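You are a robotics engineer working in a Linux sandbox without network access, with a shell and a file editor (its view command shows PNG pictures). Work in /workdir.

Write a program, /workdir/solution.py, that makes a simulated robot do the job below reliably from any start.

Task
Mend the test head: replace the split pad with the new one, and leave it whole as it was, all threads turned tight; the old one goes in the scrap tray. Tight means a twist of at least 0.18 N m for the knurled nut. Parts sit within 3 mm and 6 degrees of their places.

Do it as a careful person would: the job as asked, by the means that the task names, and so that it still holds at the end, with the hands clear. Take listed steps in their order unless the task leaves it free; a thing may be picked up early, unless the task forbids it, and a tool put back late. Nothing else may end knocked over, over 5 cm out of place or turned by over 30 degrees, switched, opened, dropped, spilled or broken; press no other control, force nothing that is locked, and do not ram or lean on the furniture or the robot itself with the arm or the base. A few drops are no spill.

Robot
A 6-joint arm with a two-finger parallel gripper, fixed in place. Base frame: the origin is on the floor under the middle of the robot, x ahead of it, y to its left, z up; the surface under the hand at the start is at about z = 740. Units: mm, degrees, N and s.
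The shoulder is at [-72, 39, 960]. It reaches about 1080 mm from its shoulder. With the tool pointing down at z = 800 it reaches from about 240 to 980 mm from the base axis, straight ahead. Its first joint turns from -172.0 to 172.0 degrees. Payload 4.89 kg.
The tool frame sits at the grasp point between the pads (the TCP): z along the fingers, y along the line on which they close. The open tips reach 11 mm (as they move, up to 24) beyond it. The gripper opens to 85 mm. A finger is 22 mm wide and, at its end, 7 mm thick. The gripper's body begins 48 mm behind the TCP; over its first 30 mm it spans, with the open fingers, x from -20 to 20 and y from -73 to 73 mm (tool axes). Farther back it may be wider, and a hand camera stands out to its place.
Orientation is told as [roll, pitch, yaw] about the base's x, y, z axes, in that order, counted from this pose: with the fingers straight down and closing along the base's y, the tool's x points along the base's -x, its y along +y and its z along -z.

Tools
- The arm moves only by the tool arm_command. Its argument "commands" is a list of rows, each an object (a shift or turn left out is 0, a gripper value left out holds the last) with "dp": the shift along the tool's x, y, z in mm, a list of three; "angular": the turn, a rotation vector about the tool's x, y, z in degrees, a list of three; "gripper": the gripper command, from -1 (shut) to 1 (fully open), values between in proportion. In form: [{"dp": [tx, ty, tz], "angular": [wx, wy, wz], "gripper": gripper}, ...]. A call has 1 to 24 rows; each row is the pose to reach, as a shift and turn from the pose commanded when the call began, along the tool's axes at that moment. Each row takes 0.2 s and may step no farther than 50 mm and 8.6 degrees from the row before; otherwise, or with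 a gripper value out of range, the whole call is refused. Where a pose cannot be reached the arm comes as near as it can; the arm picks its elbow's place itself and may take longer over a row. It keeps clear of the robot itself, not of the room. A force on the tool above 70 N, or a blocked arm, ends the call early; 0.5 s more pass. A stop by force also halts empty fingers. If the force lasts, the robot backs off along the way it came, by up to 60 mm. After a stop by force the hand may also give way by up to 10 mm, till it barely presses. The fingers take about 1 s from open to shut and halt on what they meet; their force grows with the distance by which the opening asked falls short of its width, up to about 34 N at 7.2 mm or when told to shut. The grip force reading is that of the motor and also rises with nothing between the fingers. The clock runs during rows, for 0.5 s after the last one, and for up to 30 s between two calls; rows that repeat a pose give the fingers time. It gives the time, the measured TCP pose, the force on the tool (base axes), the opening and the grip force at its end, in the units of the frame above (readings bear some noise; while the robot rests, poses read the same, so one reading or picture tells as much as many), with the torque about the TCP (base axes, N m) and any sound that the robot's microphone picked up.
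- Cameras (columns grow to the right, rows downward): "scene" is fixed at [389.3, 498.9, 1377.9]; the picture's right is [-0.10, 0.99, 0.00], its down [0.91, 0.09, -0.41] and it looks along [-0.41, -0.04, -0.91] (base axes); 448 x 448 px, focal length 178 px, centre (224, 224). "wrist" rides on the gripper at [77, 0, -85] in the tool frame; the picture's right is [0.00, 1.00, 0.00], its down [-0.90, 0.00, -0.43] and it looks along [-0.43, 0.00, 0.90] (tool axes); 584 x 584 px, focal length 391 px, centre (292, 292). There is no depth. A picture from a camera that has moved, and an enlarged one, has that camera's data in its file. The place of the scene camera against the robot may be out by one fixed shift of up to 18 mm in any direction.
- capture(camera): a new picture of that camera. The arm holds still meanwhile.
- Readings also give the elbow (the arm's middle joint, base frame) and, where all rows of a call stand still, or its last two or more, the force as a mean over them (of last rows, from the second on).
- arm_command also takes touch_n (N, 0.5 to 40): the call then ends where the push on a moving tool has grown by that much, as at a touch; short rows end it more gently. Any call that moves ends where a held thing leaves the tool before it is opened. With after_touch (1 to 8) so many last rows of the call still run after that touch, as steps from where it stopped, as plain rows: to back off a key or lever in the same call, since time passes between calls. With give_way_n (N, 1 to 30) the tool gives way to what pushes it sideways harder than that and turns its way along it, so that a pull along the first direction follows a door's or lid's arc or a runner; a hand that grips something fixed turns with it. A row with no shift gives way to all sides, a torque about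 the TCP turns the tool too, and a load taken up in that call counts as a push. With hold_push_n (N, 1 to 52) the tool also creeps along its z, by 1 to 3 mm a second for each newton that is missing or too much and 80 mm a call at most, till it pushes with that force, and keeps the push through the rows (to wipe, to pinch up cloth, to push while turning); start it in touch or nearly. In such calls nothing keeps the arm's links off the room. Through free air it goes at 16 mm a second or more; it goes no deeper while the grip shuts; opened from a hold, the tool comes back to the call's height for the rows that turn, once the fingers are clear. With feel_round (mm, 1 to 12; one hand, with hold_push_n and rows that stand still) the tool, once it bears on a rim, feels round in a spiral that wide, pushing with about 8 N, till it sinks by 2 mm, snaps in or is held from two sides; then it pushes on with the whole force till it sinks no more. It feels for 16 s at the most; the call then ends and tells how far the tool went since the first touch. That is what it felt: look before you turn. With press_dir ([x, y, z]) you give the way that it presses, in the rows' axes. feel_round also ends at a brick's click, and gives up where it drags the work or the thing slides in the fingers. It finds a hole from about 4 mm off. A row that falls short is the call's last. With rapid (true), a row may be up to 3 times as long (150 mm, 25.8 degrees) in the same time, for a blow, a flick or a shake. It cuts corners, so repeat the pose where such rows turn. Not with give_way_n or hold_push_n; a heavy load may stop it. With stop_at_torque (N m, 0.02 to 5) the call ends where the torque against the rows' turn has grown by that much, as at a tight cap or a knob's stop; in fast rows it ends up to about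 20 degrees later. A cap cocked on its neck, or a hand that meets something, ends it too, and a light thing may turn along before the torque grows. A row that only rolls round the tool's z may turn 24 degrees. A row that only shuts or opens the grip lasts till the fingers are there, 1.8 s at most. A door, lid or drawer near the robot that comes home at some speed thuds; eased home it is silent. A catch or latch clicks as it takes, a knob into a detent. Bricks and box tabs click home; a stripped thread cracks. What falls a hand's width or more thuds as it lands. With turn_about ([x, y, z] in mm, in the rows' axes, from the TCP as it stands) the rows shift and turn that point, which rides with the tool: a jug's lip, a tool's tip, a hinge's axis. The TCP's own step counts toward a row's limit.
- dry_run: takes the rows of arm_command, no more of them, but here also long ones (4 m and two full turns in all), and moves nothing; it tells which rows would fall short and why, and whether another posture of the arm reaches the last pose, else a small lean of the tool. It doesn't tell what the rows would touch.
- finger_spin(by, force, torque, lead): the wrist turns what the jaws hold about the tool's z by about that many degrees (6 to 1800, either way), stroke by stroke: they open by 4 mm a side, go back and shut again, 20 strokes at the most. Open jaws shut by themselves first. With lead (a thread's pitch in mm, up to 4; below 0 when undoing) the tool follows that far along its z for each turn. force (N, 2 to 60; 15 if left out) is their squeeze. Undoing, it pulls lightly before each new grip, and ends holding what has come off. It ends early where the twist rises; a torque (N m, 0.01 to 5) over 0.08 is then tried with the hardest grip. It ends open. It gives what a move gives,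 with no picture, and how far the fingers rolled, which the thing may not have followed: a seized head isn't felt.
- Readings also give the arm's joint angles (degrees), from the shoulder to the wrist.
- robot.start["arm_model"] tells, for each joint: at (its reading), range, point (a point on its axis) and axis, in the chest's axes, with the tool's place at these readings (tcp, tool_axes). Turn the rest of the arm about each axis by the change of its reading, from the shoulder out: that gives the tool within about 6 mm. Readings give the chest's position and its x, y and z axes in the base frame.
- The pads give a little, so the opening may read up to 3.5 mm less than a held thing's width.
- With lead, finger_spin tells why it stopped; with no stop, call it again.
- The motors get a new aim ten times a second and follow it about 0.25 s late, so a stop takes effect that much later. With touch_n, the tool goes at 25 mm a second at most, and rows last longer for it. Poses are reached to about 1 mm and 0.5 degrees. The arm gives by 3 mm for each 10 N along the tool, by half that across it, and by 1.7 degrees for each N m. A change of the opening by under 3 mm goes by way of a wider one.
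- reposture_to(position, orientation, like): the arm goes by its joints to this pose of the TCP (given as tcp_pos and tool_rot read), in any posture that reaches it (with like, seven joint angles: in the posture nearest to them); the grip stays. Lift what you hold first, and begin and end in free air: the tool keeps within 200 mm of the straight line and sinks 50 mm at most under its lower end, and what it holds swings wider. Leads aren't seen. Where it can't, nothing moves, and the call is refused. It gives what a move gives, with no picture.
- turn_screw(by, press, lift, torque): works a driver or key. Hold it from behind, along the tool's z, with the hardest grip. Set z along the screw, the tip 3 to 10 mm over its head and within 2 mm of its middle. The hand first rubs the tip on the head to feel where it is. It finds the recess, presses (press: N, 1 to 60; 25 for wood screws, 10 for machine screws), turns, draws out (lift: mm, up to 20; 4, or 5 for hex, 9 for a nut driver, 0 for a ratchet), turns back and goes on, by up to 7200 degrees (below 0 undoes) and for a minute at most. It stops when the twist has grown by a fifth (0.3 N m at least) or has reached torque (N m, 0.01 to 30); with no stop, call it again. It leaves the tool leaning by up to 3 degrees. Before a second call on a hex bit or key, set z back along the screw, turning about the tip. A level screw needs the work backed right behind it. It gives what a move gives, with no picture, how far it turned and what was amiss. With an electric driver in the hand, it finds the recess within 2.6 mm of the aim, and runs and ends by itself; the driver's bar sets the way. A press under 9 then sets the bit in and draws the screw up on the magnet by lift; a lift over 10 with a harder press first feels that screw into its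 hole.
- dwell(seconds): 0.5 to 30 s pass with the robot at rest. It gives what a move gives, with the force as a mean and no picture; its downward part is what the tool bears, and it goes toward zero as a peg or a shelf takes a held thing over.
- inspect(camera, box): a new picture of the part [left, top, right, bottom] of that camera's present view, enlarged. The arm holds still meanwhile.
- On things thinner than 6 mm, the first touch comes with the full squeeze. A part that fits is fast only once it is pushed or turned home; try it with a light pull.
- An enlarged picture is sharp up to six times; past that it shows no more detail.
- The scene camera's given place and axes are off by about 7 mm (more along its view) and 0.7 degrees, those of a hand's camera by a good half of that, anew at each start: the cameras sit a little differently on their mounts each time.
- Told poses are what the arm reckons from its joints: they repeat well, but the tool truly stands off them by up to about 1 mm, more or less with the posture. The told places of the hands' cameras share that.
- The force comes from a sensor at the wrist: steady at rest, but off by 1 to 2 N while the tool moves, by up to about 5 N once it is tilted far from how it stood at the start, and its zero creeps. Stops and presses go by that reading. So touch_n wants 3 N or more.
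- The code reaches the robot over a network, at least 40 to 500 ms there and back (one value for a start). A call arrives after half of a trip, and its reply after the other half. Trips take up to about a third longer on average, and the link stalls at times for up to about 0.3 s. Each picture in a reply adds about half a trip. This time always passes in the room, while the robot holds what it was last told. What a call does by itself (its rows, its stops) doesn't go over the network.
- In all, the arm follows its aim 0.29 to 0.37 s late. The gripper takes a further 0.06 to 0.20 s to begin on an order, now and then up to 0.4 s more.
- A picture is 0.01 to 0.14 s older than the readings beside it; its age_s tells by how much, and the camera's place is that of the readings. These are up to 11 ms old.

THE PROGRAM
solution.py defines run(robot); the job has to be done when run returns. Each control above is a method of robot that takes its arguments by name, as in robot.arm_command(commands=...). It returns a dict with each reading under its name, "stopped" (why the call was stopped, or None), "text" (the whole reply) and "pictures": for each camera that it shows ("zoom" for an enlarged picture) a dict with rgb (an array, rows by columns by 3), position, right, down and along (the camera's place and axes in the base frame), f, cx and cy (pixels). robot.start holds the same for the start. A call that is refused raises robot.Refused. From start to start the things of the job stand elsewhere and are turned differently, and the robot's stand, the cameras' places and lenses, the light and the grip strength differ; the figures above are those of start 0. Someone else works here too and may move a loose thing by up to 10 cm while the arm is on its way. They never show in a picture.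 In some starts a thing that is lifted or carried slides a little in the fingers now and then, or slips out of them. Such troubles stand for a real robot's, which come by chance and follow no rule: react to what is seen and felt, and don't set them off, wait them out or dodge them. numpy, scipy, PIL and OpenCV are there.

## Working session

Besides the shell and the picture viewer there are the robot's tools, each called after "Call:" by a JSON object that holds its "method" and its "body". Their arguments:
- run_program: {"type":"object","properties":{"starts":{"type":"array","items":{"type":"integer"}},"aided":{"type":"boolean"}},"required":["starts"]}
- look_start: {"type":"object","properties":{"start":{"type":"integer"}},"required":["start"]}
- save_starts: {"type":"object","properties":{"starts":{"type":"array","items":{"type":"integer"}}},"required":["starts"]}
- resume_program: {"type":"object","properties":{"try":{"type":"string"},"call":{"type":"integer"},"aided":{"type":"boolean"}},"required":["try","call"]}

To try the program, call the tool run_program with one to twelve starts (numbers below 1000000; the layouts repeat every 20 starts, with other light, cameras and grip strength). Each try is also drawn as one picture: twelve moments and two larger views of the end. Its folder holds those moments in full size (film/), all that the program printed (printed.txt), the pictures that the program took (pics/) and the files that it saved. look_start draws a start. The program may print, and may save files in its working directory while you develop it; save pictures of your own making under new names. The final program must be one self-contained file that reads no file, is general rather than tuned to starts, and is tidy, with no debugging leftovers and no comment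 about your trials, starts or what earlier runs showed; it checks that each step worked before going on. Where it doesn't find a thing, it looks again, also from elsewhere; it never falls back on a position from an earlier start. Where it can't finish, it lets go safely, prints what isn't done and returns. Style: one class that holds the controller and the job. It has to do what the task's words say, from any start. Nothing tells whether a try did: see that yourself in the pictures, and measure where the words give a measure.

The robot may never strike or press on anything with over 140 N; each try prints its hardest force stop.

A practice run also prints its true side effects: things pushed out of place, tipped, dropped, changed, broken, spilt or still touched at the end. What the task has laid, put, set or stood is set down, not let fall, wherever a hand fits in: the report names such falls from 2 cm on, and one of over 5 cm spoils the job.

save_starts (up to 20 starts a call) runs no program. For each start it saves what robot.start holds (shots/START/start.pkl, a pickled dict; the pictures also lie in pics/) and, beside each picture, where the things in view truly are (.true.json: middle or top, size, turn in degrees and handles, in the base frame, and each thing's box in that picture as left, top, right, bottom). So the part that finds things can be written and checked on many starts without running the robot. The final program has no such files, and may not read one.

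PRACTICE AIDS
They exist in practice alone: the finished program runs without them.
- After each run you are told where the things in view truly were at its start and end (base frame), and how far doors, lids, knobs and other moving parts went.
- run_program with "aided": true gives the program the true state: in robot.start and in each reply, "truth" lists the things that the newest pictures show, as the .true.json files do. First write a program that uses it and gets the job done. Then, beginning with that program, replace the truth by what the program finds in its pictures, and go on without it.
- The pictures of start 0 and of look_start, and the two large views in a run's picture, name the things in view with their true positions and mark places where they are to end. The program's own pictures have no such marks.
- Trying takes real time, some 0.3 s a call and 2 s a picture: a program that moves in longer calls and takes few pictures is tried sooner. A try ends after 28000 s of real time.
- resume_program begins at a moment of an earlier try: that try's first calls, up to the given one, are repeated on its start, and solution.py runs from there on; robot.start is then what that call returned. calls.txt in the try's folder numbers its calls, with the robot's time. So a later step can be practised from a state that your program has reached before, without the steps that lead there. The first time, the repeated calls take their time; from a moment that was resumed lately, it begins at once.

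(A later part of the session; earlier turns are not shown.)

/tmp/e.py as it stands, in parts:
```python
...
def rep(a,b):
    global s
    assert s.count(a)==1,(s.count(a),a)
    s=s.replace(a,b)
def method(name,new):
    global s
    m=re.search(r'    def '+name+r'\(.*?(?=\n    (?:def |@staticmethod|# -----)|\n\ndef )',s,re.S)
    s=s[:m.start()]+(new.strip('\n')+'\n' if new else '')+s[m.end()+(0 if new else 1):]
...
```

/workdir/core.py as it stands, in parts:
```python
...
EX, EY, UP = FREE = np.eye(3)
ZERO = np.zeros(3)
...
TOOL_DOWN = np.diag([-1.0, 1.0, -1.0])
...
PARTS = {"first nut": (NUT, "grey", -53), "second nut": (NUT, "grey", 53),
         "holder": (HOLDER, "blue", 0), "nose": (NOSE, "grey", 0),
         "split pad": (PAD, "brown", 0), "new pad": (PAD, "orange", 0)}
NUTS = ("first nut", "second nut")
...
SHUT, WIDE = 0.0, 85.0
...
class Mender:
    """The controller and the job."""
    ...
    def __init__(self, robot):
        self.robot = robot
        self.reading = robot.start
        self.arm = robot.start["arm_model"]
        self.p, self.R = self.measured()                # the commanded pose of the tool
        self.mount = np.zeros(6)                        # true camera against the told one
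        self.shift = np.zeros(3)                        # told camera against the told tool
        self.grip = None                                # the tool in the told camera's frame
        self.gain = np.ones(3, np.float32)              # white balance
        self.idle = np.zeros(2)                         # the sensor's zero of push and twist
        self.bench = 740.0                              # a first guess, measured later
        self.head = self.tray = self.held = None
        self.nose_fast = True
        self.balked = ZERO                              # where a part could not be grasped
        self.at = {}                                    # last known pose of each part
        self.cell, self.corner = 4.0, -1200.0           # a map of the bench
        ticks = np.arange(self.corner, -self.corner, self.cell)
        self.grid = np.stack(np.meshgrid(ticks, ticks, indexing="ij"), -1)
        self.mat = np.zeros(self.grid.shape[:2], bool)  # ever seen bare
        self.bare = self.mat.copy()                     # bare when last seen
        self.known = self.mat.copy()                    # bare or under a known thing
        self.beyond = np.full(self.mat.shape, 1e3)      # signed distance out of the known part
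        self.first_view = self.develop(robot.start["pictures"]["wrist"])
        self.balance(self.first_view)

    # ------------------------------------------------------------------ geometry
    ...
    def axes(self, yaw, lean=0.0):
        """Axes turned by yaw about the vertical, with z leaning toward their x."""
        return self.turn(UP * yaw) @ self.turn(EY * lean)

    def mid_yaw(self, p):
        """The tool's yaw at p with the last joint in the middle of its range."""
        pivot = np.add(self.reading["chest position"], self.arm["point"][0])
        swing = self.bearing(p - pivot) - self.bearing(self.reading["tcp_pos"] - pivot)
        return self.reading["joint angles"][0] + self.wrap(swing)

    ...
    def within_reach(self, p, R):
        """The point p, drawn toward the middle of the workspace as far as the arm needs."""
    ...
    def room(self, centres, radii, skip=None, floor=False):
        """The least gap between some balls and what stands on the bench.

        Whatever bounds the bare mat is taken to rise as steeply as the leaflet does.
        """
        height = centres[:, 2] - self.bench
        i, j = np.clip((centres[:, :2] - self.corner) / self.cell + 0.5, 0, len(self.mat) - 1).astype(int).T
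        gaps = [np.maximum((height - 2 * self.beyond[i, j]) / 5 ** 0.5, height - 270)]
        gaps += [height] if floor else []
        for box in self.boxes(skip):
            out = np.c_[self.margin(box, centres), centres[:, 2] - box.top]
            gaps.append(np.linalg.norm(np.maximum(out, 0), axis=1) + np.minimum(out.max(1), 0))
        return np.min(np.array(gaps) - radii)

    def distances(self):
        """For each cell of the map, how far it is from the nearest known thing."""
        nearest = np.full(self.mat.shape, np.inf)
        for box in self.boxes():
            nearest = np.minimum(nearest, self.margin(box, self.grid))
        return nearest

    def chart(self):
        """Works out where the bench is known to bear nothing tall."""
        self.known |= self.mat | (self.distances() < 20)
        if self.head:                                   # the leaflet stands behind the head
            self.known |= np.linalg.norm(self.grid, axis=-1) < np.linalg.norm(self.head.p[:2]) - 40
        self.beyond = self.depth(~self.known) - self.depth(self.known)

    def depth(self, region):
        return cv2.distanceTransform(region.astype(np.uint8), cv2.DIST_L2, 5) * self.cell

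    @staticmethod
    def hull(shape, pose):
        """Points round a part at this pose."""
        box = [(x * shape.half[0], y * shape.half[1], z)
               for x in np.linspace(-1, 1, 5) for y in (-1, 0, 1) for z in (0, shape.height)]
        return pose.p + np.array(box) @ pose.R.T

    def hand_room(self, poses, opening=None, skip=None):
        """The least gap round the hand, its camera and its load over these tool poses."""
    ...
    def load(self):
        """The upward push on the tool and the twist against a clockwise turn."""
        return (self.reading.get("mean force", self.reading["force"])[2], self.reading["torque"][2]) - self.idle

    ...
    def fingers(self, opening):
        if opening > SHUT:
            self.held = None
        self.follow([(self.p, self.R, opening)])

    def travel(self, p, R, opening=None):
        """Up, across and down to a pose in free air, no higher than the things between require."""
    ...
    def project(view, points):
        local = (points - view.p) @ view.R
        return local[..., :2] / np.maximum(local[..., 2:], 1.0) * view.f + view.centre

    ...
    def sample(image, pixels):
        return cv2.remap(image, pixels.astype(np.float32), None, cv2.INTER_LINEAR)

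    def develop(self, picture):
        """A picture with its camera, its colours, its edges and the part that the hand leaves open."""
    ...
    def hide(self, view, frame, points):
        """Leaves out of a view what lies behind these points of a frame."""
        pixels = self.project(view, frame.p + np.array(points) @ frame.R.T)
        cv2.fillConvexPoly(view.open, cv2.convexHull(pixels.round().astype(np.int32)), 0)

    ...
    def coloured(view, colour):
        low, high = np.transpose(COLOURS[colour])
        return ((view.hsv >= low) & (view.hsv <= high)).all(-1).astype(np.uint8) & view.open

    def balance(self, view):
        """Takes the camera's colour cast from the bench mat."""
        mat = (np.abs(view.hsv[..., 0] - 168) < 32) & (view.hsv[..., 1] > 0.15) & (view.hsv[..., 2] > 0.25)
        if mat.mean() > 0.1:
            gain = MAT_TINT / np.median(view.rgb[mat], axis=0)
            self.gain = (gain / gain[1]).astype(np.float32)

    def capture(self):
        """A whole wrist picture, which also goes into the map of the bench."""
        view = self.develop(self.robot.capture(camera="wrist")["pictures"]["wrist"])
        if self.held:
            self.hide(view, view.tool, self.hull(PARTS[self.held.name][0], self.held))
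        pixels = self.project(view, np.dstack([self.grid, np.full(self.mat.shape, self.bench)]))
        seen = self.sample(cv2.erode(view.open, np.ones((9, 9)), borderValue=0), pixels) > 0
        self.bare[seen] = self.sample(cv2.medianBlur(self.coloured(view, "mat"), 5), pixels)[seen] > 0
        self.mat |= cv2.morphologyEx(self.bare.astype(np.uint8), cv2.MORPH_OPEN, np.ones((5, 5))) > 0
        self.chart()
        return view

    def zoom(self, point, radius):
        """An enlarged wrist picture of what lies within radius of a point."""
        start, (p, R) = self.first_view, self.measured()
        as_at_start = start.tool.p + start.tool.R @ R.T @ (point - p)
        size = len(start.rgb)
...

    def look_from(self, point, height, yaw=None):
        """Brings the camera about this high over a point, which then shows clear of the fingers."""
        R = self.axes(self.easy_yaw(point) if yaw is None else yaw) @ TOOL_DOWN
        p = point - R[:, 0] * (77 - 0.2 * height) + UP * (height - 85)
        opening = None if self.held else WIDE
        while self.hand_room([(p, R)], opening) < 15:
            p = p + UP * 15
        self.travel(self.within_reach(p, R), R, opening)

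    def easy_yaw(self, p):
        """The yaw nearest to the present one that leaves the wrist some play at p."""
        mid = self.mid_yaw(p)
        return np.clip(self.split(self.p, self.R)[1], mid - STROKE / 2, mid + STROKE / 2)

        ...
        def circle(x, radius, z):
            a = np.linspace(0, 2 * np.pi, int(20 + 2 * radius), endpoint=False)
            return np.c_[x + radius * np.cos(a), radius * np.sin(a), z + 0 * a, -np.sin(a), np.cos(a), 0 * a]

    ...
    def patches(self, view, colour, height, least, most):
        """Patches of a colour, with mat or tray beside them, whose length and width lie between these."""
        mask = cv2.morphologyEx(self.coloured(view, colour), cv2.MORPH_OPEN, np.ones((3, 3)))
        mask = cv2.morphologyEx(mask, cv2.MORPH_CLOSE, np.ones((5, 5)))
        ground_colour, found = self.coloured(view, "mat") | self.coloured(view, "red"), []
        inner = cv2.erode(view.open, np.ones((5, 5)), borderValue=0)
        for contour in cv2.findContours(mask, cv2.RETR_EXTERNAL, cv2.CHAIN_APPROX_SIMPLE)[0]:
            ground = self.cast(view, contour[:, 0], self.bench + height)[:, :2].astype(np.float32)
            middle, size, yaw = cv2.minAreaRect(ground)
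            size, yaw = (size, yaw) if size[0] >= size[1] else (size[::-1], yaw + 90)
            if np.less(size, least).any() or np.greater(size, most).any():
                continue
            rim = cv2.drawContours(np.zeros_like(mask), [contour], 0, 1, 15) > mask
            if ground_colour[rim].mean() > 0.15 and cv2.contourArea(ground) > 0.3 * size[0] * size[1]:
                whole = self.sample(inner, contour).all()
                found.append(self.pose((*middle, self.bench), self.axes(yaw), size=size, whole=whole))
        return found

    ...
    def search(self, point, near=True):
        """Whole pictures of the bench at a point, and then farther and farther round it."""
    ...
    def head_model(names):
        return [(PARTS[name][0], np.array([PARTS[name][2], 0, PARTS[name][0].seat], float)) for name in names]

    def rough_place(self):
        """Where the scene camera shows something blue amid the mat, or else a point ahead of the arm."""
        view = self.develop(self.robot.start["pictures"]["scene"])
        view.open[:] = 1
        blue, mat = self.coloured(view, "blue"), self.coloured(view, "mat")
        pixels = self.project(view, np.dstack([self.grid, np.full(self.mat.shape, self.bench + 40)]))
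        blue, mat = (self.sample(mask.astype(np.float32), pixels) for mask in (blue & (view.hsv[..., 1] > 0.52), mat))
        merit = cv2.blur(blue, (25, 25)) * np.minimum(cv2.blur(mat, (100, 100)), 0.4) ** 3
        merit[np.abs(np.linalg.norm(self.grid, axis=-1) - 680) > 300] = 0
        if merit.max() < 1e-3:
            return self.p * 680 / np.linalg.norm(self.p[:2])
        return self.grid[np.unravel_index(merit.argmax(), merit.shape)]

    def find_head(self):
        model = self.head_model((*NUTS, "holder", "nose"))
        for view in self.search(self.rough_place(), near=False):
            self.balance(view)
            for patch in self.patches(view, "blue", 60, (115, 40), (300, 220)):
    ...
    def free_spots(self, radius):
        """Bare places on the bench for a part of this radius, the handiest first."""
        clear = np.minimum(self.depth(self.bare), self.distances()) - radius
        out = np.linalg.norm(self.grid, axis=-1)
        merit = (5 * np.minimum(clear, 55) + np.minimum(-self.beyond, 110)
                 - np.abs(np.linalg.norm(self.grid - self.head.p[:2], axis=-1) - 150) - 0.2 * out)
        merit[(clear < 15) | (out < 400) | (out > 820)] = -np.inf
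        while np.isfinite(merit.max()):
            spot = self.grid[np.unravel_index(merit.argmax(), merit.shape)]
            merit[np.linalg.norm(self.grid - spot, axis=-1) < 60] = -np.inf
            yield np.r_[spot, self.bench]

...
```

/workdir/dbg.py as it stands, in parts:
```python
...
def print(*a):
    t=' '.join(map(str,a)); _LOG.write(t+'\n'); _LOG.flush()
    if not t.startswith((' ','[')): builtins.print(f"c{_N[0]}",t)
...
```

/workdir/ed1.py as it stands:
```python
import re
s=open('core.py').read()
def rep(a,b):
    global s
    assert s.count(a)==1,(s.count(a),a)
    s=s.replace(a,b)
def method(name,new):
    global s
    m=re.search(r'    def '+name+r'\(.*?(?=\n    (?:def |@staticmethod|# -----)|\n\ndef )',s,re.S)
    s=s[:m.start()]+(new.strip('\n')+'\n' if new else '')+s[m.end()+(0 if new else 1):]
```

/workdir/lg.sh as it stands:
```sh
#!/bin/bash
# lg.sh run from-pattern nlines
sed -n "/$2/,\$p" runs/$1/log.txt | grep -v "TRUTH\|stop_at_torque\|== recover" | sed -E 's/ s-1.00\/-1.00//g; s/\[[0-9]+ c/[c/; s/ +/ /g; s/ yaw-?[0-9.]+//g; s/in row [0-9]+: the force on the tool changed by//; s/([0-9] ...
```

Call:
{"method": "resume_program", "body": {"try": "024_start16", "call": 175, "aided": true}}

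```text
start 16: the program ran to its end; ended at 581 s after 49 calls; force stops 0; side effects: none; picture: runs/026_start16/film.png
truly, at the start (base frame, mm): backing ring middle [328.0, 685.0, 816.0], turned 0.0 degrees; new pad middle [418.0, 556.0, 752.0], turned -123.0 degrees; pad holder middle [328.0, 685.0, 834.0], turned 0.0 degrees; centring nose middle [328.0, 685.0, 855.0], turned 0.0 degrees; knurled nut middle [275.0, 685.0, 848.0], turned 0.0 degrees; knurled nut middle [381.0, 685.0, 848.0], turned 0.0 degrees; split pad middle [328.0, 685.0, 832.0], turned 0.0 degrees; scrap top [484.0, 704.0, 744.0], turned 74.0 degrees
truly, at the end (base frame, mm): backing ring middle [328.0, 686.0, 816.0], turned 0.0 degrees; new pad middle [418.0, 556.0, 752.0], turned -123.0 degrees; pad holder middle [115.0, 682.0, 745.0], turned -12.0 degrees; centring nose middle [328.0, 685.0, 855.0], turned 0.0 degrees; knurled nut middle [251.0, 557.0, 749.0], turned -90.0 degrees; knurled nut middle [335.0, 512.0, 749.0], turned 155.0 degrees; split pad middle [327.0, 685.0, 832.0], turned -1.0 degrees; scrap top [484.0, 704.0, 744.0], turned 74.0 degrees; leaflet middle [348.0, 908.0, 873.0], turned 4.0 degrees
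c0 from /workdir/runs/024_start16/drop_2.pkl holder
c47 FETCHED
```

```bash
cd /workdir; tail -1 solution.py; ./lg.sh 026_start16 "from" 30; ./lg.sh 025_start14 "from" 60 | grep -v "s0.[01]"
```

```text
DROPS='/workdir/runs/024_start*/drop_*.pkl'
from /workdir/runs/024_start16/drop_2.pkl holder
 [c4] see_on_head holder -> None 
 [c9] see_lying holder <[340 786 740 ] tilt0.0> -> <[352 779 761] tilt33 s0.44/0.12> False 
 [c12] see_lying holder <[354 761 740 ] tilt0.0> -> <[349 758 748 ] tilt10 s0.70/0.64> False 
 [c18] confirm holder <[349 758 748 ] tilt10 s0.70/0.64> -> <[349 759 748] tilt10 s0.67/0.57> 
 c20 {'touch_n': 6} [298.0, 777.0, 773] [0.1, 0.0, -18] F[-0.2, 0.2, -0] Tz0 op49 
 [c21] carry_clear holder -> False 
 [c25] slide holder -> None 
 retry the hand had no room round the holder
 [c29] see_lying holder <[319 769 740 ] tilt0.0> -> <[318 769 746] tilt9 s0.75/0.58> False 
 [c35] confirm holder <[318 769 746] tilt9 s0.75/0.58> -> <[318 769 746] tilt10 s0.67/0.56> 
 [c41] pick_up holder -> None 
 [c42] see_held -> None [ 0 -0 24] lean -7 s0.45
 c45 {'touch_n': 4.0} [113.3, 681.7, 767] [0.0, -7.3, -11] F[-0.5, 0.7, -0] Tz0 op44 
 [c47] set_down [116. 680. 740] -> True 
FETCHED
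from /workdir/runs/024_start14/drop_1.pkl second nut
 [c4] see_on_head second nut -> None 
 [c7] see_lying second nut <[347 549 740 ] tilt0.0> -> <[355 554 752] tilt92 s0.74/0.29> False 
 [c8] see_lying second nut <[429 319 740 ] tilt0.0> -> <[434 305 762] tilt140 s0.96/0.93> False 
 [c14] confirm second nut <[434 305 762] tilt140 s0.96/0.93> -> None 
 [c20] confirm second nut <[355 554 752] tilt92 s0.74/0.29> -> <[354 554 755] tilt90 s0.67/0.31> 
 c27 {'touch_n': 4.0} [171.7, 655.4, 774] [-0.2, 0.0, -47] F[0.4, 0.0, 0] Tz0 op17 
 [c29] set_down [172. 656. 740] -> True 
 [c29] carry_clear second nut -> True 
 retry the hand had no room round the second nut
 [c33] see_lying second nut <[171 654 740 ] tilt0.0> -> <[159 646 755] tilt89 s0.66/0.33> False 
 [c39] confirm second nut <[159 646 755] tilt89 s0.66/0.33> -> <[159 646 754] tilt89 s0.46/0.27> 
 retry the second nut is no longer where it was seen
 [c46] see_lying second nut <[172 658 740 ] tilt0.0> -> <[186 657 733] tilt46 s0.35/0.16> False 
 [c49] see_lying second nut <[170 657 740 ] tilt0.0> -> <[175 667 743] tilt96 s0.59/0.28> False 
 [c55] confirm second nut <[175 667 743] tilt96 s0.59/0.28> -> <[177 662 754] tilt89 s0.63/0.30> 
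 [c61] pick_up second nut -> None 
 [c62] see_held -> None [-11 0. 25] lean 65 s0.79
 c65 {'touch_n': 4.0} [464.6, 574.4, 763] [0.4, 62.0, -3] F[3.1, -0.6, -1] Tz-0 op26 
 [c67] set_down [448. 576. 740] -> True 
 retry straighter grip
 [c71] see_lying second nut <[448 575 740 ] tilt0.0> -> <[447 575 740 ] tilt0 s0.68/0.48> True 
 [c76] pick_up second nut -> None 
 [c77] see_held -> None [-0 -0 26] lean -0 s0.93
 c80 {'touch_n': 4.0} [172.7, 576.1, 767] [-0.6, 0.0, -180] F[0.2, -0.1, 0] Tz0 op27 
 [c82] set_down [172. 576. 740] -> True 
FETCHED
```

Call:
{"method": "resume_program", "body": {"try": "024_start17", "call": 216, "aided": true}}

```text
start 17: the program ran to its end; ended at 730 s after 101 calls; force stops 1, the hardest at 70 N; side effects: none; picture: runs/027_start17/film.png
truly, at the start (base frame, mm): new pad middle [383.0, 404.0, 752.0], turned 73.0 degrees; pad holder middle [278.0, 585.0, 834.0], turned 0.0 degrees; centring nose middle [278.0, 585.0, 855.0], turned 0.0 degrees; knurled nut middle [225.0, 585.0, 848.0], turned 0.0 degrees; knurled nut middle [331.0, 585.0, 848.0], turned 0.0 degrees; split pad middle [278.0, 585.0, 832.0], turned 0.0 degrees; scrap top [448.0, 628.0, 744.0], turned -83.0 degrees; scrap tray middle [448.0, 628.0, 753.0], turned -83.0 degrees; leaflet middle [284.0, 891.0, 873.0], turned -6.0 degrees
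truly, at the end (base frame, mm): backing ring middle [278.0, 585.0, 816.0], turned 0.0 degrees; new pad middle [383.0, 404.0, 752.0], turned 73.0 degrees; pad holder middle [52.0, 469.0, 745.0], turned -72.0 degrees; centring nose middle [412.0, 489.0, 749.0], turned 138.0 degrees; knurled nut middle [235.0, 434.0, 752.0], turned 8.0 degrees; split pad middle [278.0, 585.0, 832.0], turned 0.0 degrees; scrap top [448.0, 628.0, 744.0], turned -83.0 degrees; scrap tray middle [448.0, 628.0, 753.0], turned -83.0 degrees
c0 from /workdir/runs/024_start17/drop_3.pkl nose
c99 FETCHED
```

Call:
{"method": "resume_program", "body": {"try": "024_start13", "call": 262, "aided": true}}

```text
start 13: the program ran to its end; ended at 724 s after 74 calls; force stops 0; side effects: none; picture: runs/028_start13/film.png
truly, at the start (base frame, mm): new pad middle [456.0, 621.0, 752.0], turned 61.0 degrees; pad holder middle [278.0, 685.0, 834.0], turned 0.0 degrees; centring nose middle [278.0, 685.0, 855.0], turned 0.0 degrees; knurled nut middle [225.0, 685.0, 848.0], turned 0.0 degrees; knurled nut middle [331.0, 685.0, 848.0], turned 0.0 degrees; split pad middle [278.0, 685.0, 832.0], turned 0.0 degrees; scrap top [498.0, 745.0, 744.0], turned 0.0 degrees
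truly, at the end (base frame, mm): backing ring middle [278.0, 685.0, 816.0], turned 0.0 degrees; new pad middle [456.0, 621.0, 752.0], turned 61.0 degrees; pad holder middle [375.0, 496.0, 745.0], turned 8.0 degrees; centring nose middle [173.0, 496.0, 749.0], turned 52.0 degrees; knurled nut middle [240.0, 540.0, 749.0], turned -87.0 degrees; knurled nut middle [124.0, 657.0, 749.0], turned -135.0 degrees; split pad middle [278.0, 685.0, 832.0], turned 0.0 degrees; scrap top [498.0, 745.0, 744.0], turned 0.0 degrees
c0 from /workdir/runs/024_start13/drop_3.pkl nose
c72 FETCHED
```

```bash
cd /workdir && ./lg.sh 027_start17 "from" 80 | grep -v "s0.[01]" | tail -32; grep -n "passed its" runs/027_start17/log.txt; grep -v "^ " runs/027_start17/printed.txt | tail -3
```

```text
from /workdir/runs/024_start17/drop_3.pkl nose
 [c4] see_on_head nose -> None 
 [c7] see_lying nose <[238 431 739 ] tilt0.0> -> <[241 433 767] tilt116 s0.46/0.29> False 
 [c13] confirm nose <[241 433 767] tilt116 s0.46/0.29> -> None 
 [c16] see_lying nose <[239 441 739 ] tilt0.0> -> <[241 429 759] tilt120 s0.53/0.22> False 
 [c22] confirm nose <[241 429 759] tilt120 s0.53/0.22> -> None 
 [c25] see_lying nose <[239 431 739 ] tilt0.0> -> <[231 440 761] tilt66 s0.42/0.16> False 
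 [c26] see_lying nose <[820 214 739 ] tilt0.0> -> <[823 213 746] tilt43 s0.97/0.95> False 
 c29 {} [853.4, 209.8, 961] [1.5, -5.0, 3] F[-7.5, -0.3, 1] Tz-0 op85 in row 13: the force on the tool passed it
 retry a move was cut short (stopped in row 13: the force on the tool passed its limit at 70 N (the readings are from after the stop); the commanded pose is now the measu
 c30 {'touch_n': 15} [853.0, 210.0, 971] [1.4, -4.6, 3] F[-3.8, 0.4, -1] Tz-0 op85 
 [c34] see_on_head nose -> None 
 [c39] see_lying nose <[237 437 739 ] tilt0.0> -> <[243 435 771 ] tilt153 s0.45/0.23> False 
 [c42] see_lying nose <[239 431 739 ] tilt0.0> -> <[235 450 758] tilt68 s0.48/0.12> False 
 [c54] confirm nose <[304 557 826] tilt122 s0.65/0.39> -> <[304 556 826] tilt122 s0.61/0.47> 
 c60 {'touch_n': 5} [139.1, 494.3, 777] [0.0, -0.1, 163] F[0.3, 0.2, 0] Tz0 op18 
 [c62] set_down [140. 496. 739] -> True 
 [c62] carry_clear nose -> True 
 retry the hand had no room round the nose
 [c66] see_lying nose <[136 493 739 ] tilt0.0> -> <[133 485 751] tilt89 s0.91/0.49> False 
 [c72] confirm nose <[133 485 751] tilt89 s0.91/0.49> -> <[133 484 750] tilt89 s0.76/0.49> 
 [c78] pick_up nose -> None 
 [c79] see_held -> None [ 7 -0 19 ] lean -55 s0.85
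 c82 {'touch_n': 4.0} [310.8, 443.6, 765] [0.0, -36.1, 74] F[-1.8, -0.3, 2] Tz-0 op20 
 [c84] set_down [312. 448. 739] -> True 
 retry straighter grip
 [c88] see_lying nose <[311 451 739 ] tilt0.0> -> <[311 453 739 ] tilt0 s0.85/0.80> True 
 [c93] pick_up nose -> None 
 [c94] see_held -> None [-0 -0 25] lean -0 s0.86
 c97 {'touch_n': 4.0} [411.8, 487.4, 765] [-0.3, -0.2, 74] F[0.3, 0.4, 0] Tz0 op20 
 [c99] set_down [412. 488. 739] -> True 
FETCHED
10:   retry a move was cut short (stopped in row 13: the force on the tool passed its limit at 70 N (the readings are from after the stop); the commanded pose is now the measured one)
c0 from /workdir/runs/024_start17/drop_3.pkl nose
c99 FETCHED
```

```bash
cd /workdir && ls runs/027_start17/pics | grep png | head -24 | tr '\n' ' '; ls runs/027_start17/film; sed -n '238,247p' runs/027_start17/calls.txt | tr '\n' ';'; cat runs/024_start17/pics/000_scene.json | head -c 300
```

```text
256_wrist.png 258_zoom.png 261_zoom.png 263_wrist.png 264_zoom.png 266_zoom.png 268_zoom.png 270_zoom.png 272_wrist.png 273_zoom.png 275_zoom.png 278_zoom.png 280_zoom.png 282_wrist.png 283_zoom.png 284_zoom.png 286_zoom.png 290_zoom.png 293_zoom.png 295_wrist.png 297_wrist.png 298_zoom.png 300_wrist.png 301_zoom.png 00_0s.png
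01_25s.png
02_60s.png
03_94s.png
04_131s.png
05_176s.png
06_240s.png
07_299s.png
08_373s.png
09_464s.png
10_624s.png
11_730s.png
238 547.6 s inspect;239 553.3 s arm_command;240 553.6 s capture;241 554.8 s inspect;242 555.7 s inspect;243 561.4 s arm_command;244 561.7 s inspect;245 565.3 s arm_command;246 567.3 s arm_command;247 572.6 s arm_command;{"position": [227.0, -634.0, 1542.3], "right": [0.9164, -0.4002, 0.0], "down": [-0.2975, -0.6812, -0.669], "along": [0.2677, 0.6131, -0.7433], "f": 169.5, "cx": 224.0, "cy": 224.0, "age_s": 0.03}
```

View /workdir/runs/027_start17/film.png

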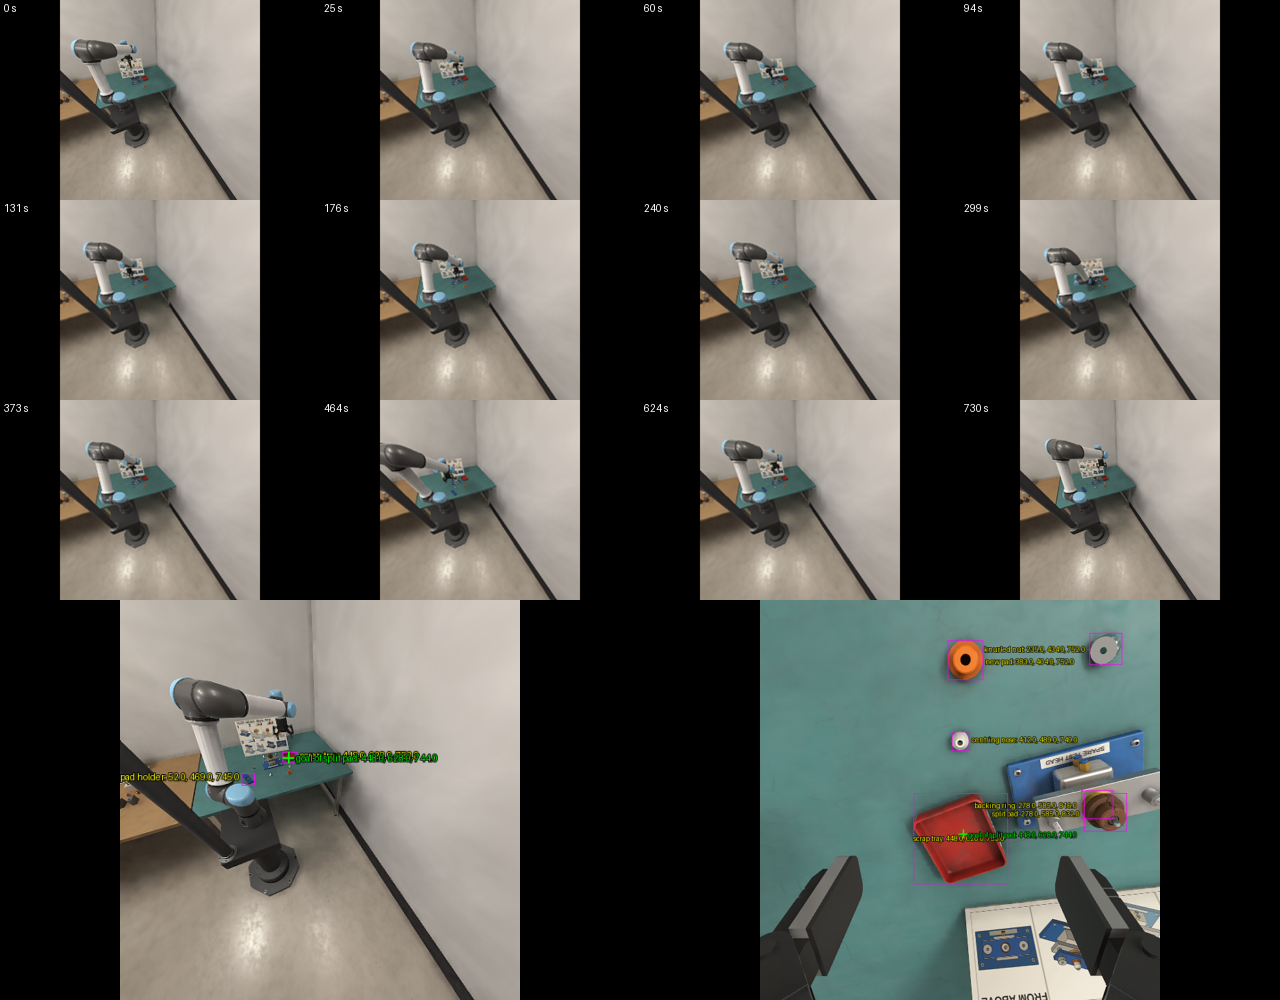

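```bash
cd /workdir && cat > off12.py <<'EOF'
import pickle,glob,numpy as np,cv2,core,re
t=np.arange(-1200,1200,4.); grid=np.stack(np.meshgrid(t,t,indexing='ij'),-1); ims=[]
fs=[max(glob.glob(r+'/state_*.pkl'),key=lambda f:int(re.findall(r'state_(\d+)',f)[0])) for r in sorted(glob.glob('runs/023_*'))]
fs+=[sorted(glob.glob(r+'/drop_*.pkl'))[-1] for r in sorted(glob.glob('runs/02[24]_*')) if len(glob.glob(r+'/drop_*.pkl'))>1]
for f in fs[:24]:
    d=pickle.load(open(f,'rb'))[-1]; m=d['mat']; h=d['head'].p[:2]; g=grid[m]-h
    print(f[5:18],g.min(0).round(),g.max(0).round(),end=' | ')
    im=np.dstack([m*160]*3).astype(np.uint8)
    for p,c in ((h,(0,0,255)),(np.zeros(2),(0,255,0))): cv2.circle(im,tuple(((p[::-1]+1200)/4).astype(int).tolist()),6,c,-1)
    ims.append(cv2.resize(np.rot90(im)[:330,100:],(250,165),interpolation=cv2.INTER_AREA))
while len(ims)%6: ims.append(0*ims[0])
cv2.imwrite('a.png',np.vstack([np.hstack(ims[i:i+6]) for i in range(0,len(ims),6)]))
EOF
python3 off12.py
```

```text
023_start100/ [-480. -377.] [608. 503.] | 023_start101/ [-461. -376.] [607. 388.] | 023_start102/ [-354. -375.] [602. 497.] | 023_start103/ [-389. -376.] [599. 500.] | 023_start104/ [-452. -379.] [600. 493.] | 023_start105/ [-416. -375.] [576. 505.] | 023_start106/ [-478. -379.] [602. 369.] | 023_start107/ [-455. -379.] [605. 361.] | 023_start108/ [-470. -377.] [602. 483.] | 023_start109/ [-384. -377.] [604. 499.] | 023_start110/ [-430. -377.] [602. 479.] | 023_start111/ [-402. -377.] [602. 503.] | 022_start1/dr [-600. -369.] [592. 463.] | 022_start11/d [-386. -374.] [498. 502.] | 022_start2/dr [-562. -375.] [598. 505.] | 022_start4/dr [-596. -379.] [600. 497.] | 022_start5/dr [-604. -375.] [600. 497.] | 022_start7/dr [-596. -375.] [604. 461.] | 024_start1/dr [-604. -377.] [600. 495.]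 | 024_start13/d [-586. -381.] [606. 511.] | 024_start16/d [-365. -377.] [495. 363.] | 024_start17/d [-602. -377.] [602. 507.] | 024_start2/dr [-358. -375.] [598. 509.] | 
```

View /workdir/a.png

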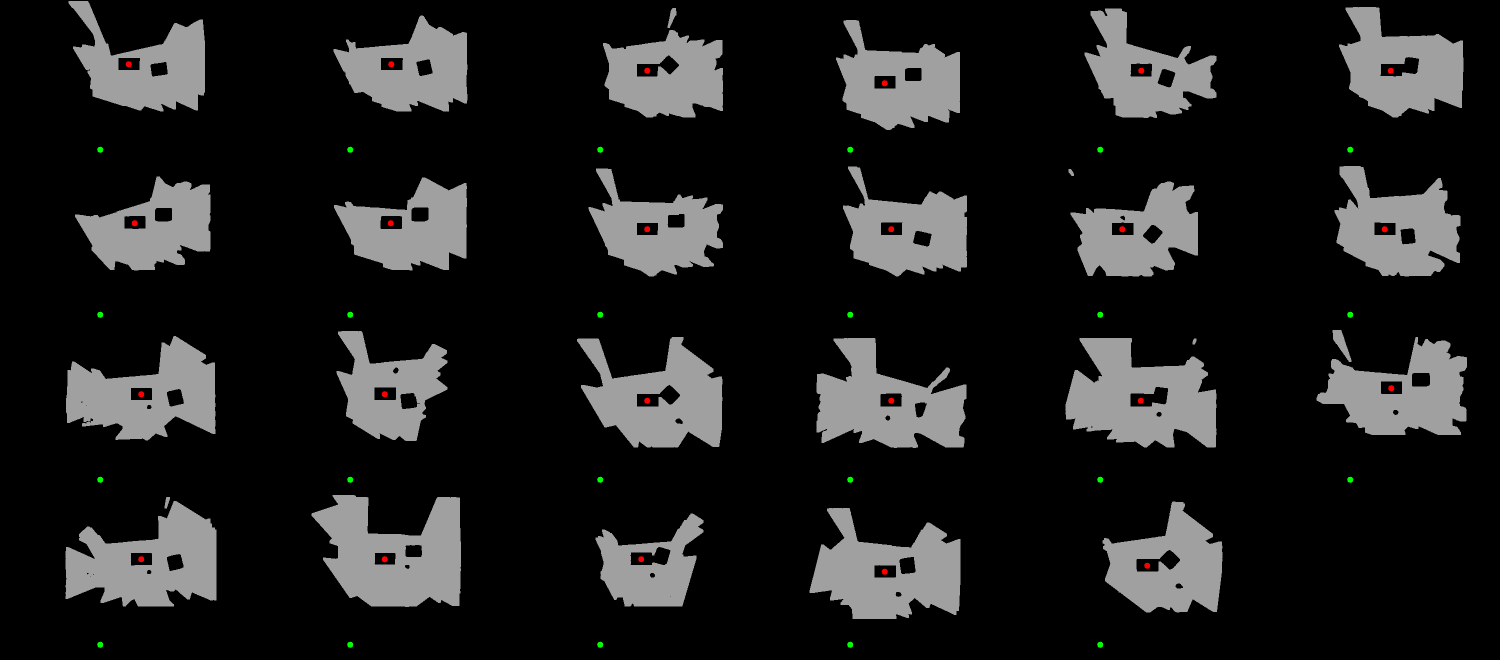

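```bash
cd /workdir && cat ed1.py - > /tmp/e.py <<'EOF'
rep('''        self.first_view = self.develop(robot.start["pictures"]["wrist"])
        self.balance(self.first_view)
''','''        self.indoors = np.maximum(300 - np.linalg.norm(self.grid, axis=-1),     # least distance to any wall
                                  160 - np.linalg.norm(self.grid - self.p[:2], axis=-1))
        self.balance(self.develop(robot.start["pictures"]["wrist"]))
        self.first_view = self.record(self.develop(robot.start["pictures"]["wrist"]))
''')
rep('''        gaps = [np.maximum((height - 2 * self.beyond[i, j]) / 5 ** 0.5, height - 270)]
''','''        gaps = [np.maximum((height - 2 * self.beyond[i, j]) / 5 ** 0.5, height - 270), self.indoors[i, j]]
''')
rep('"""The least gap between some balls and what stands on the bench.','"""The least gap between some balls and the walls or what stands on the bench.')
method('chart','''
    def chart(self):
        """Works out where the bench bears nothing tall; no wall can stand between places that are free."""
        free = self.mat | (self.indoors > 0)
        self.known |= self.mat | (self.distances() < 20)
        if self.head:                                   # the leaflet stands behind the head
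            self.known |= np.linalg.norm(self.grid, axis=-1) < np.linalg.norm(self.head.p[:2]) - 40
            free |= np.linalg.norm(self.grid - self.head.p[:2], axis=-1) < 220
        bounds = cv2.convexHull(cv2.findNonZero(free.astype(np.uint8)))
        self.indoors = self.depth(cv2.fillConvexPoly(np.zeros(free.shape, np.uint8), bounds, 1)) - 2 * self.cell
        self.beyond = self.depth(~self.known) - self.depth(self.known)
''')
method('capture','''
    def capture(self):
        view = self.develop(self.robot.capture(camera="wrist")["pictures"]["wrist"])
        if self.held:
            self.hide(view, view.tool, self.hull(PARTS[self.held.name][0], self.held))
        return self.record(view)

    def record(self, view):
        """Enters a whole wrist picture in the map of the bench."""
        pixels = self.project(view, np.dstack([self.grid, np.full(self.mat.shape, self.bench)]))
        seen = self.sample(cv2.erode(view.open, np.ones((9, 9)), borderValue=0), pixels) > 0
        self.bare[seen] = self.sample(cv2.medianBlur(self.coloured(view, "mat"), 5), pixels)[seen] > 0
        self.mat |= cv2.morphologyEx(self.bare.astype(np.uint8), cv2.MORPH_OPEN, np.ones((5, 5))) > 0
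        self.chart()
        return view
''')
method('look_from','''
    def look_from(self, point, height, yaw=None):
        """Brings the camera about this high over a point, which then shows clear of the fingers."""
        R = self.axes(self.easy_yaw(point) if yaw is None else yaw) @ TOOL_DOWN
        p = point - R[:, 0] * (77 - 0.2 * height) + UP * (height - 85)
        safe = self.grid[self.indoors > 140]
        p[:2] = safe[np.linalg.norm(safe - p[:2], axis=1).argmin()]
        opening = None if self.held else WIDE
        while self.hand_room([(p, R)], opening) < 15 and p[2] < self.bench + 330:
            p = p + UP * 15
        self.travel(self.within_reach(p, R), R, opening)
''')
rep('''            if np.less(size, least).any() or np.greater(size, most).any():
''','''            cut_off = contour.min() == 0 or contour.max() == len(mask) - 1
            if cut_off or np.less(size, least).any() or np.greater(size, most).any():
''')
open('core.py','w').write(s)
EOF
python3 /tmp/e.py && python3 - <<'EOF'
import sys; sys.path.insert(0,'/workdir')
import core,pickle,glob,numpy as np,json
from types import SimpleNamespace
for k in range(20):
    st=pickle.load(open(f'/workdir/shots/{k}/start.pkl','rb'))
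    m=core.Mender(SimpleNamespace(start=st)); r=m.rough_place()
    out=[]
    m.travel=lambda p,R,o=None: out.append(p)
    aim=np.r_[r,740]; m.look_from(aim,370,m.mid_yaw(aim)+40)
    a=(m.indoors>0).sum()
    for _ in range(20): m.chart()
    print(k,np.round(st['pictures']['scene']['position']),np.round(st['tcp_pos']),r,out[0].round(),a,(m.indoors>0).sum())
EOF
```

```text
0 [ 389.  499. 1378.] [  80.  534. 1049.] [204. 664.] [ 204.  668. 1025.] 52501 41475
1 [  60.  492. 1539.] [ 395.  355. 1093.] [292. 696.] [ 360.  504. 1025.] 46539 35176
2 [ 391.  646. 1377.] [ 115.  505. 1045.] [392. 644.] [ 392.  648. 1025.] 53240 42335
3 [ 389.  647. 1538.] [ -67.  512. 1145.] [280. 540.] [ 280.  544. 1025.] 65178 56025
4 [ 234.  643. 1381.] [ 430.  184. 1044.] [344. 636.] [ 436.  316. 1025.] 36009 24646
5 [ 392. -632. 1384.] [ 273.  479. 1064.] [228. 580.] [ 228.  584. 1025.] 57056 45680
6 [  56. -625. 1404.] [ 170.  405. 1105.] [204. 628.] [ 220.  588. 1025.] 48483 37607
7 [ 220. -631. 1384.] [ 150.  450. 1100.] [208. 680.] [ 220.  636. 1025.] 52036 40952
8 [ 409. -626. 1396.] [ 197.  477. 1076.] [312. 632.] [ 312.  636. 1025.] 57206 45820
9 [ 226.  493. 1378.] [ 350.  306. 1096.] [360. 672.] [ 424.  496. 1025.] 45462 34272
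10 [ 394.  642. 1378.] [ 123.  527. 1058.] [216. 684.] [ 216.  684. 1025.] 52957 41846
11 [ 403.  643. 1537.] [ 445.  258. 1080.] [260. 676.] [ 364.  384. 1025.] 38546 27185
12 [  66.  499. 1381.] [ 448.  363. 1117.] [192. 680.] [ 360.  508. 1025.] 42500 31221
13 [ 386.  508. 1381.] [ -74.  580. 1127.] [260. 684.] [ 260.  688. 1025.] 64032 54578
14 [  54. -628. 1389.] [ 307.  520. 1107.] [264. 648.] [ 264.  652. 1025.] 59043 47304
15 [ 217. -478. 1387.] [-134.  587. 1060.] [184. 484.] [ 184.  488. 1025.] 50998 42572
16 [ 219.  638. 1379.] [ 139.  450. 1143.] [360. 676.] [ 360.  664. 1025.] 59991 48507
17 [ 227. -634. 1542.] [ 260.  544. 1048.] [212. 532.] [ 212.  536. 1025.] 57426 45932
18 [ 225.  507. 1537.] [ 475.  392. 1096.] [328. 696.] [ 416.  516. 1025.] 49319 37431
19 [ 217. -624. 1399.] [  10.  519. 1104.] [288. 676.] [ 288.  680. 1025.] 58555 47353
```

```bash
cd /workdir && cat ed1.py - > /tmp/e.py <<'EOF'
rep('''        self.indoors = np.maximum(300 - np.linalg.norm(self.grid, axis=-1),     # least distance to any wall
                                  160 - np.linalg.norm(self.grid - self.p[:2], axis=-1))
        self.balance(self.develop(robot.start["pictures"]["wrist"]))
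        self.first_view = self.record(self.develop(robot.start["pictures"]["wrist"]))
''','''        self.roomy = self.disc(ZERO, 300) | self.disc(self.p, 160)      # known to be free of walls
        self.indoors = self.depth(self.roomy)           # the least distance to any wall
        self.first_view = self.develop(robot.start["pictures"]["wrist"])
        self.balance(self.first_view)
''')
method('chart','''
    def chart(self):
        """Works out where the bench bears nothing tall; no wall stands between places that are free of walls."""
        self.known |= self.mat | (self.distances() < 20)
        if self.head:                                   # the leaflet stands behind the head
            self.known |= self.disc(ZERO, np.linalg.norm(self.head.p[:2]) - 40)
            self.roomy |= self.disc(self.head.p, 220)
        bounds = cv2.convexHull(cv2.findNonZero((self.mat | self.roomy).astype(np.uint8)))
        self.indoors = self.depth(cv2.fillConvexPoly(np.zeros(self.mat.shape, np.uint8), bounds, 1))
        self.beyond = self.depth(~self.known) - self.depth(self.known)

    def disc(self, p, radius):
        return np.linalg.norm(self.grid - p[:2], axis=-1) < radius
''')
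method('record','')
method('capture','''
    def capture(self):
        """A whole wrist picture, which also goes into the map of the bench."""
        view = self.develop(self.robot.capture(camera="wrist")["pictures"]["wrist"])
        if self.held:
            self.hide(view, view.tool, self.hull(PARTS[self.held.name][0], self.held))
        pixels = self.project(view, np.dstack([self.grid, np.full(self.mat.shape, self.bench)]))
        seen = self.sample(cv2.erode(view.open, np.ones((9, 9)), borderValue=0), pixels) > 0
        self.bare[seen] = self.sample(cv2.medianBlur(self.coloured(view, "mat"), 5), pixels)[seen] > 0
        self.mat |= cv2.morphologyEx(self.bare.astype(np.uint8), cv2.MORPH_OPEN, np.ones((5, 5))) > 0
        self.chart()
        return view
''')
rep('''        return self.grid[np.unravel_index(merit.argmax(), merit.shape)]

    def find_head(self):
        model = self.head_model((*NUTS, "holder", "nose"))
        for view in self.search(self.rough_place(), near=False):
''','''        place = self.grid[np.unravel_index(merit.argmax(), merit.shape)]
        self.roomy |= self.disc(place, 160)
        self.chart()
        return place

    def find_head(self):
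        model = self.head_model((*NUTS, "holder", "nose"))
        for view in self.search(self.rough_place(), near=False):
''')
rep('merit[np.linalg.norm(self.grid - spot, axis=-1) < 60] = -np.inf','merit[self.disc(spot, 60)] = -np.inf')
open('core.py','w').write(s)
EOF
python3 /tmp/e.py && python3 - <<'EOF'
import sys; sys.path.insert(0,'/workdir')
import core,pickle,glob,numpy as np,json
from types import SimpleNamespace
for k in range(20):
    st=pickle.load(open(f'/workdir/shots/{k}/start.pkl','rb'))
    m=core.Mender(SimpleNamespace(start=st)); r=m.rough_place()
    out=[]
    m.travel=lambda p,R,o=None: out.append(p)
    aim=np.r_[r,740]; m.look_from(aim,370,m.mid_yaw(aim)+40)
    print(k,(out[0]-aim).round(),end=' ')
EOF
grep -n "def capture" -A14 core.py | tail -6; awk 'length>120{print FNR": "length}' core.py; cp core.py core_v6.py; cat core.py dbg.py > solution.py
```

```text
0 [  0.   4. 300.] 1 [  0.   4. 300.] 2 [  0.   4. 300.] 3 [  0.   4. 300.] 4 [  0.   4. 300.] 5 [  0.   4. 300.] 6 [  0.   4. 300.] 7 [  0.   4. 300.] 8 [  0.   4. 300.] 9 [  0.   4. 300.] 10 [  0.   4. 300.] 11 [  0.   4. 300.] 12 [  0.   4. 300.] 13 [  0.   4. 300.] 14 [  0.   4. 300.] 15 [  0.   4. 300.] 16 [  0.   4. 300.] 17 [  0.   4. 300.] 18 [  0.   4. 300.] 19 [  0.   4. 300.] 499-        self.chart()
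500-        return view
501-
502-    def zoom(self, point, radius):
503-        """An enlarged wrist picture of what lies within radius of a point."""
504-        start, (p, R) = self.first_view, self.measured()
/workdir/core.py:287: RuntimeWarning: overflow encountered in multiply
  return cv2.distanceTransform(region.astype(np.uint8), cv2.DIST_L2, 5) * self.cell
```

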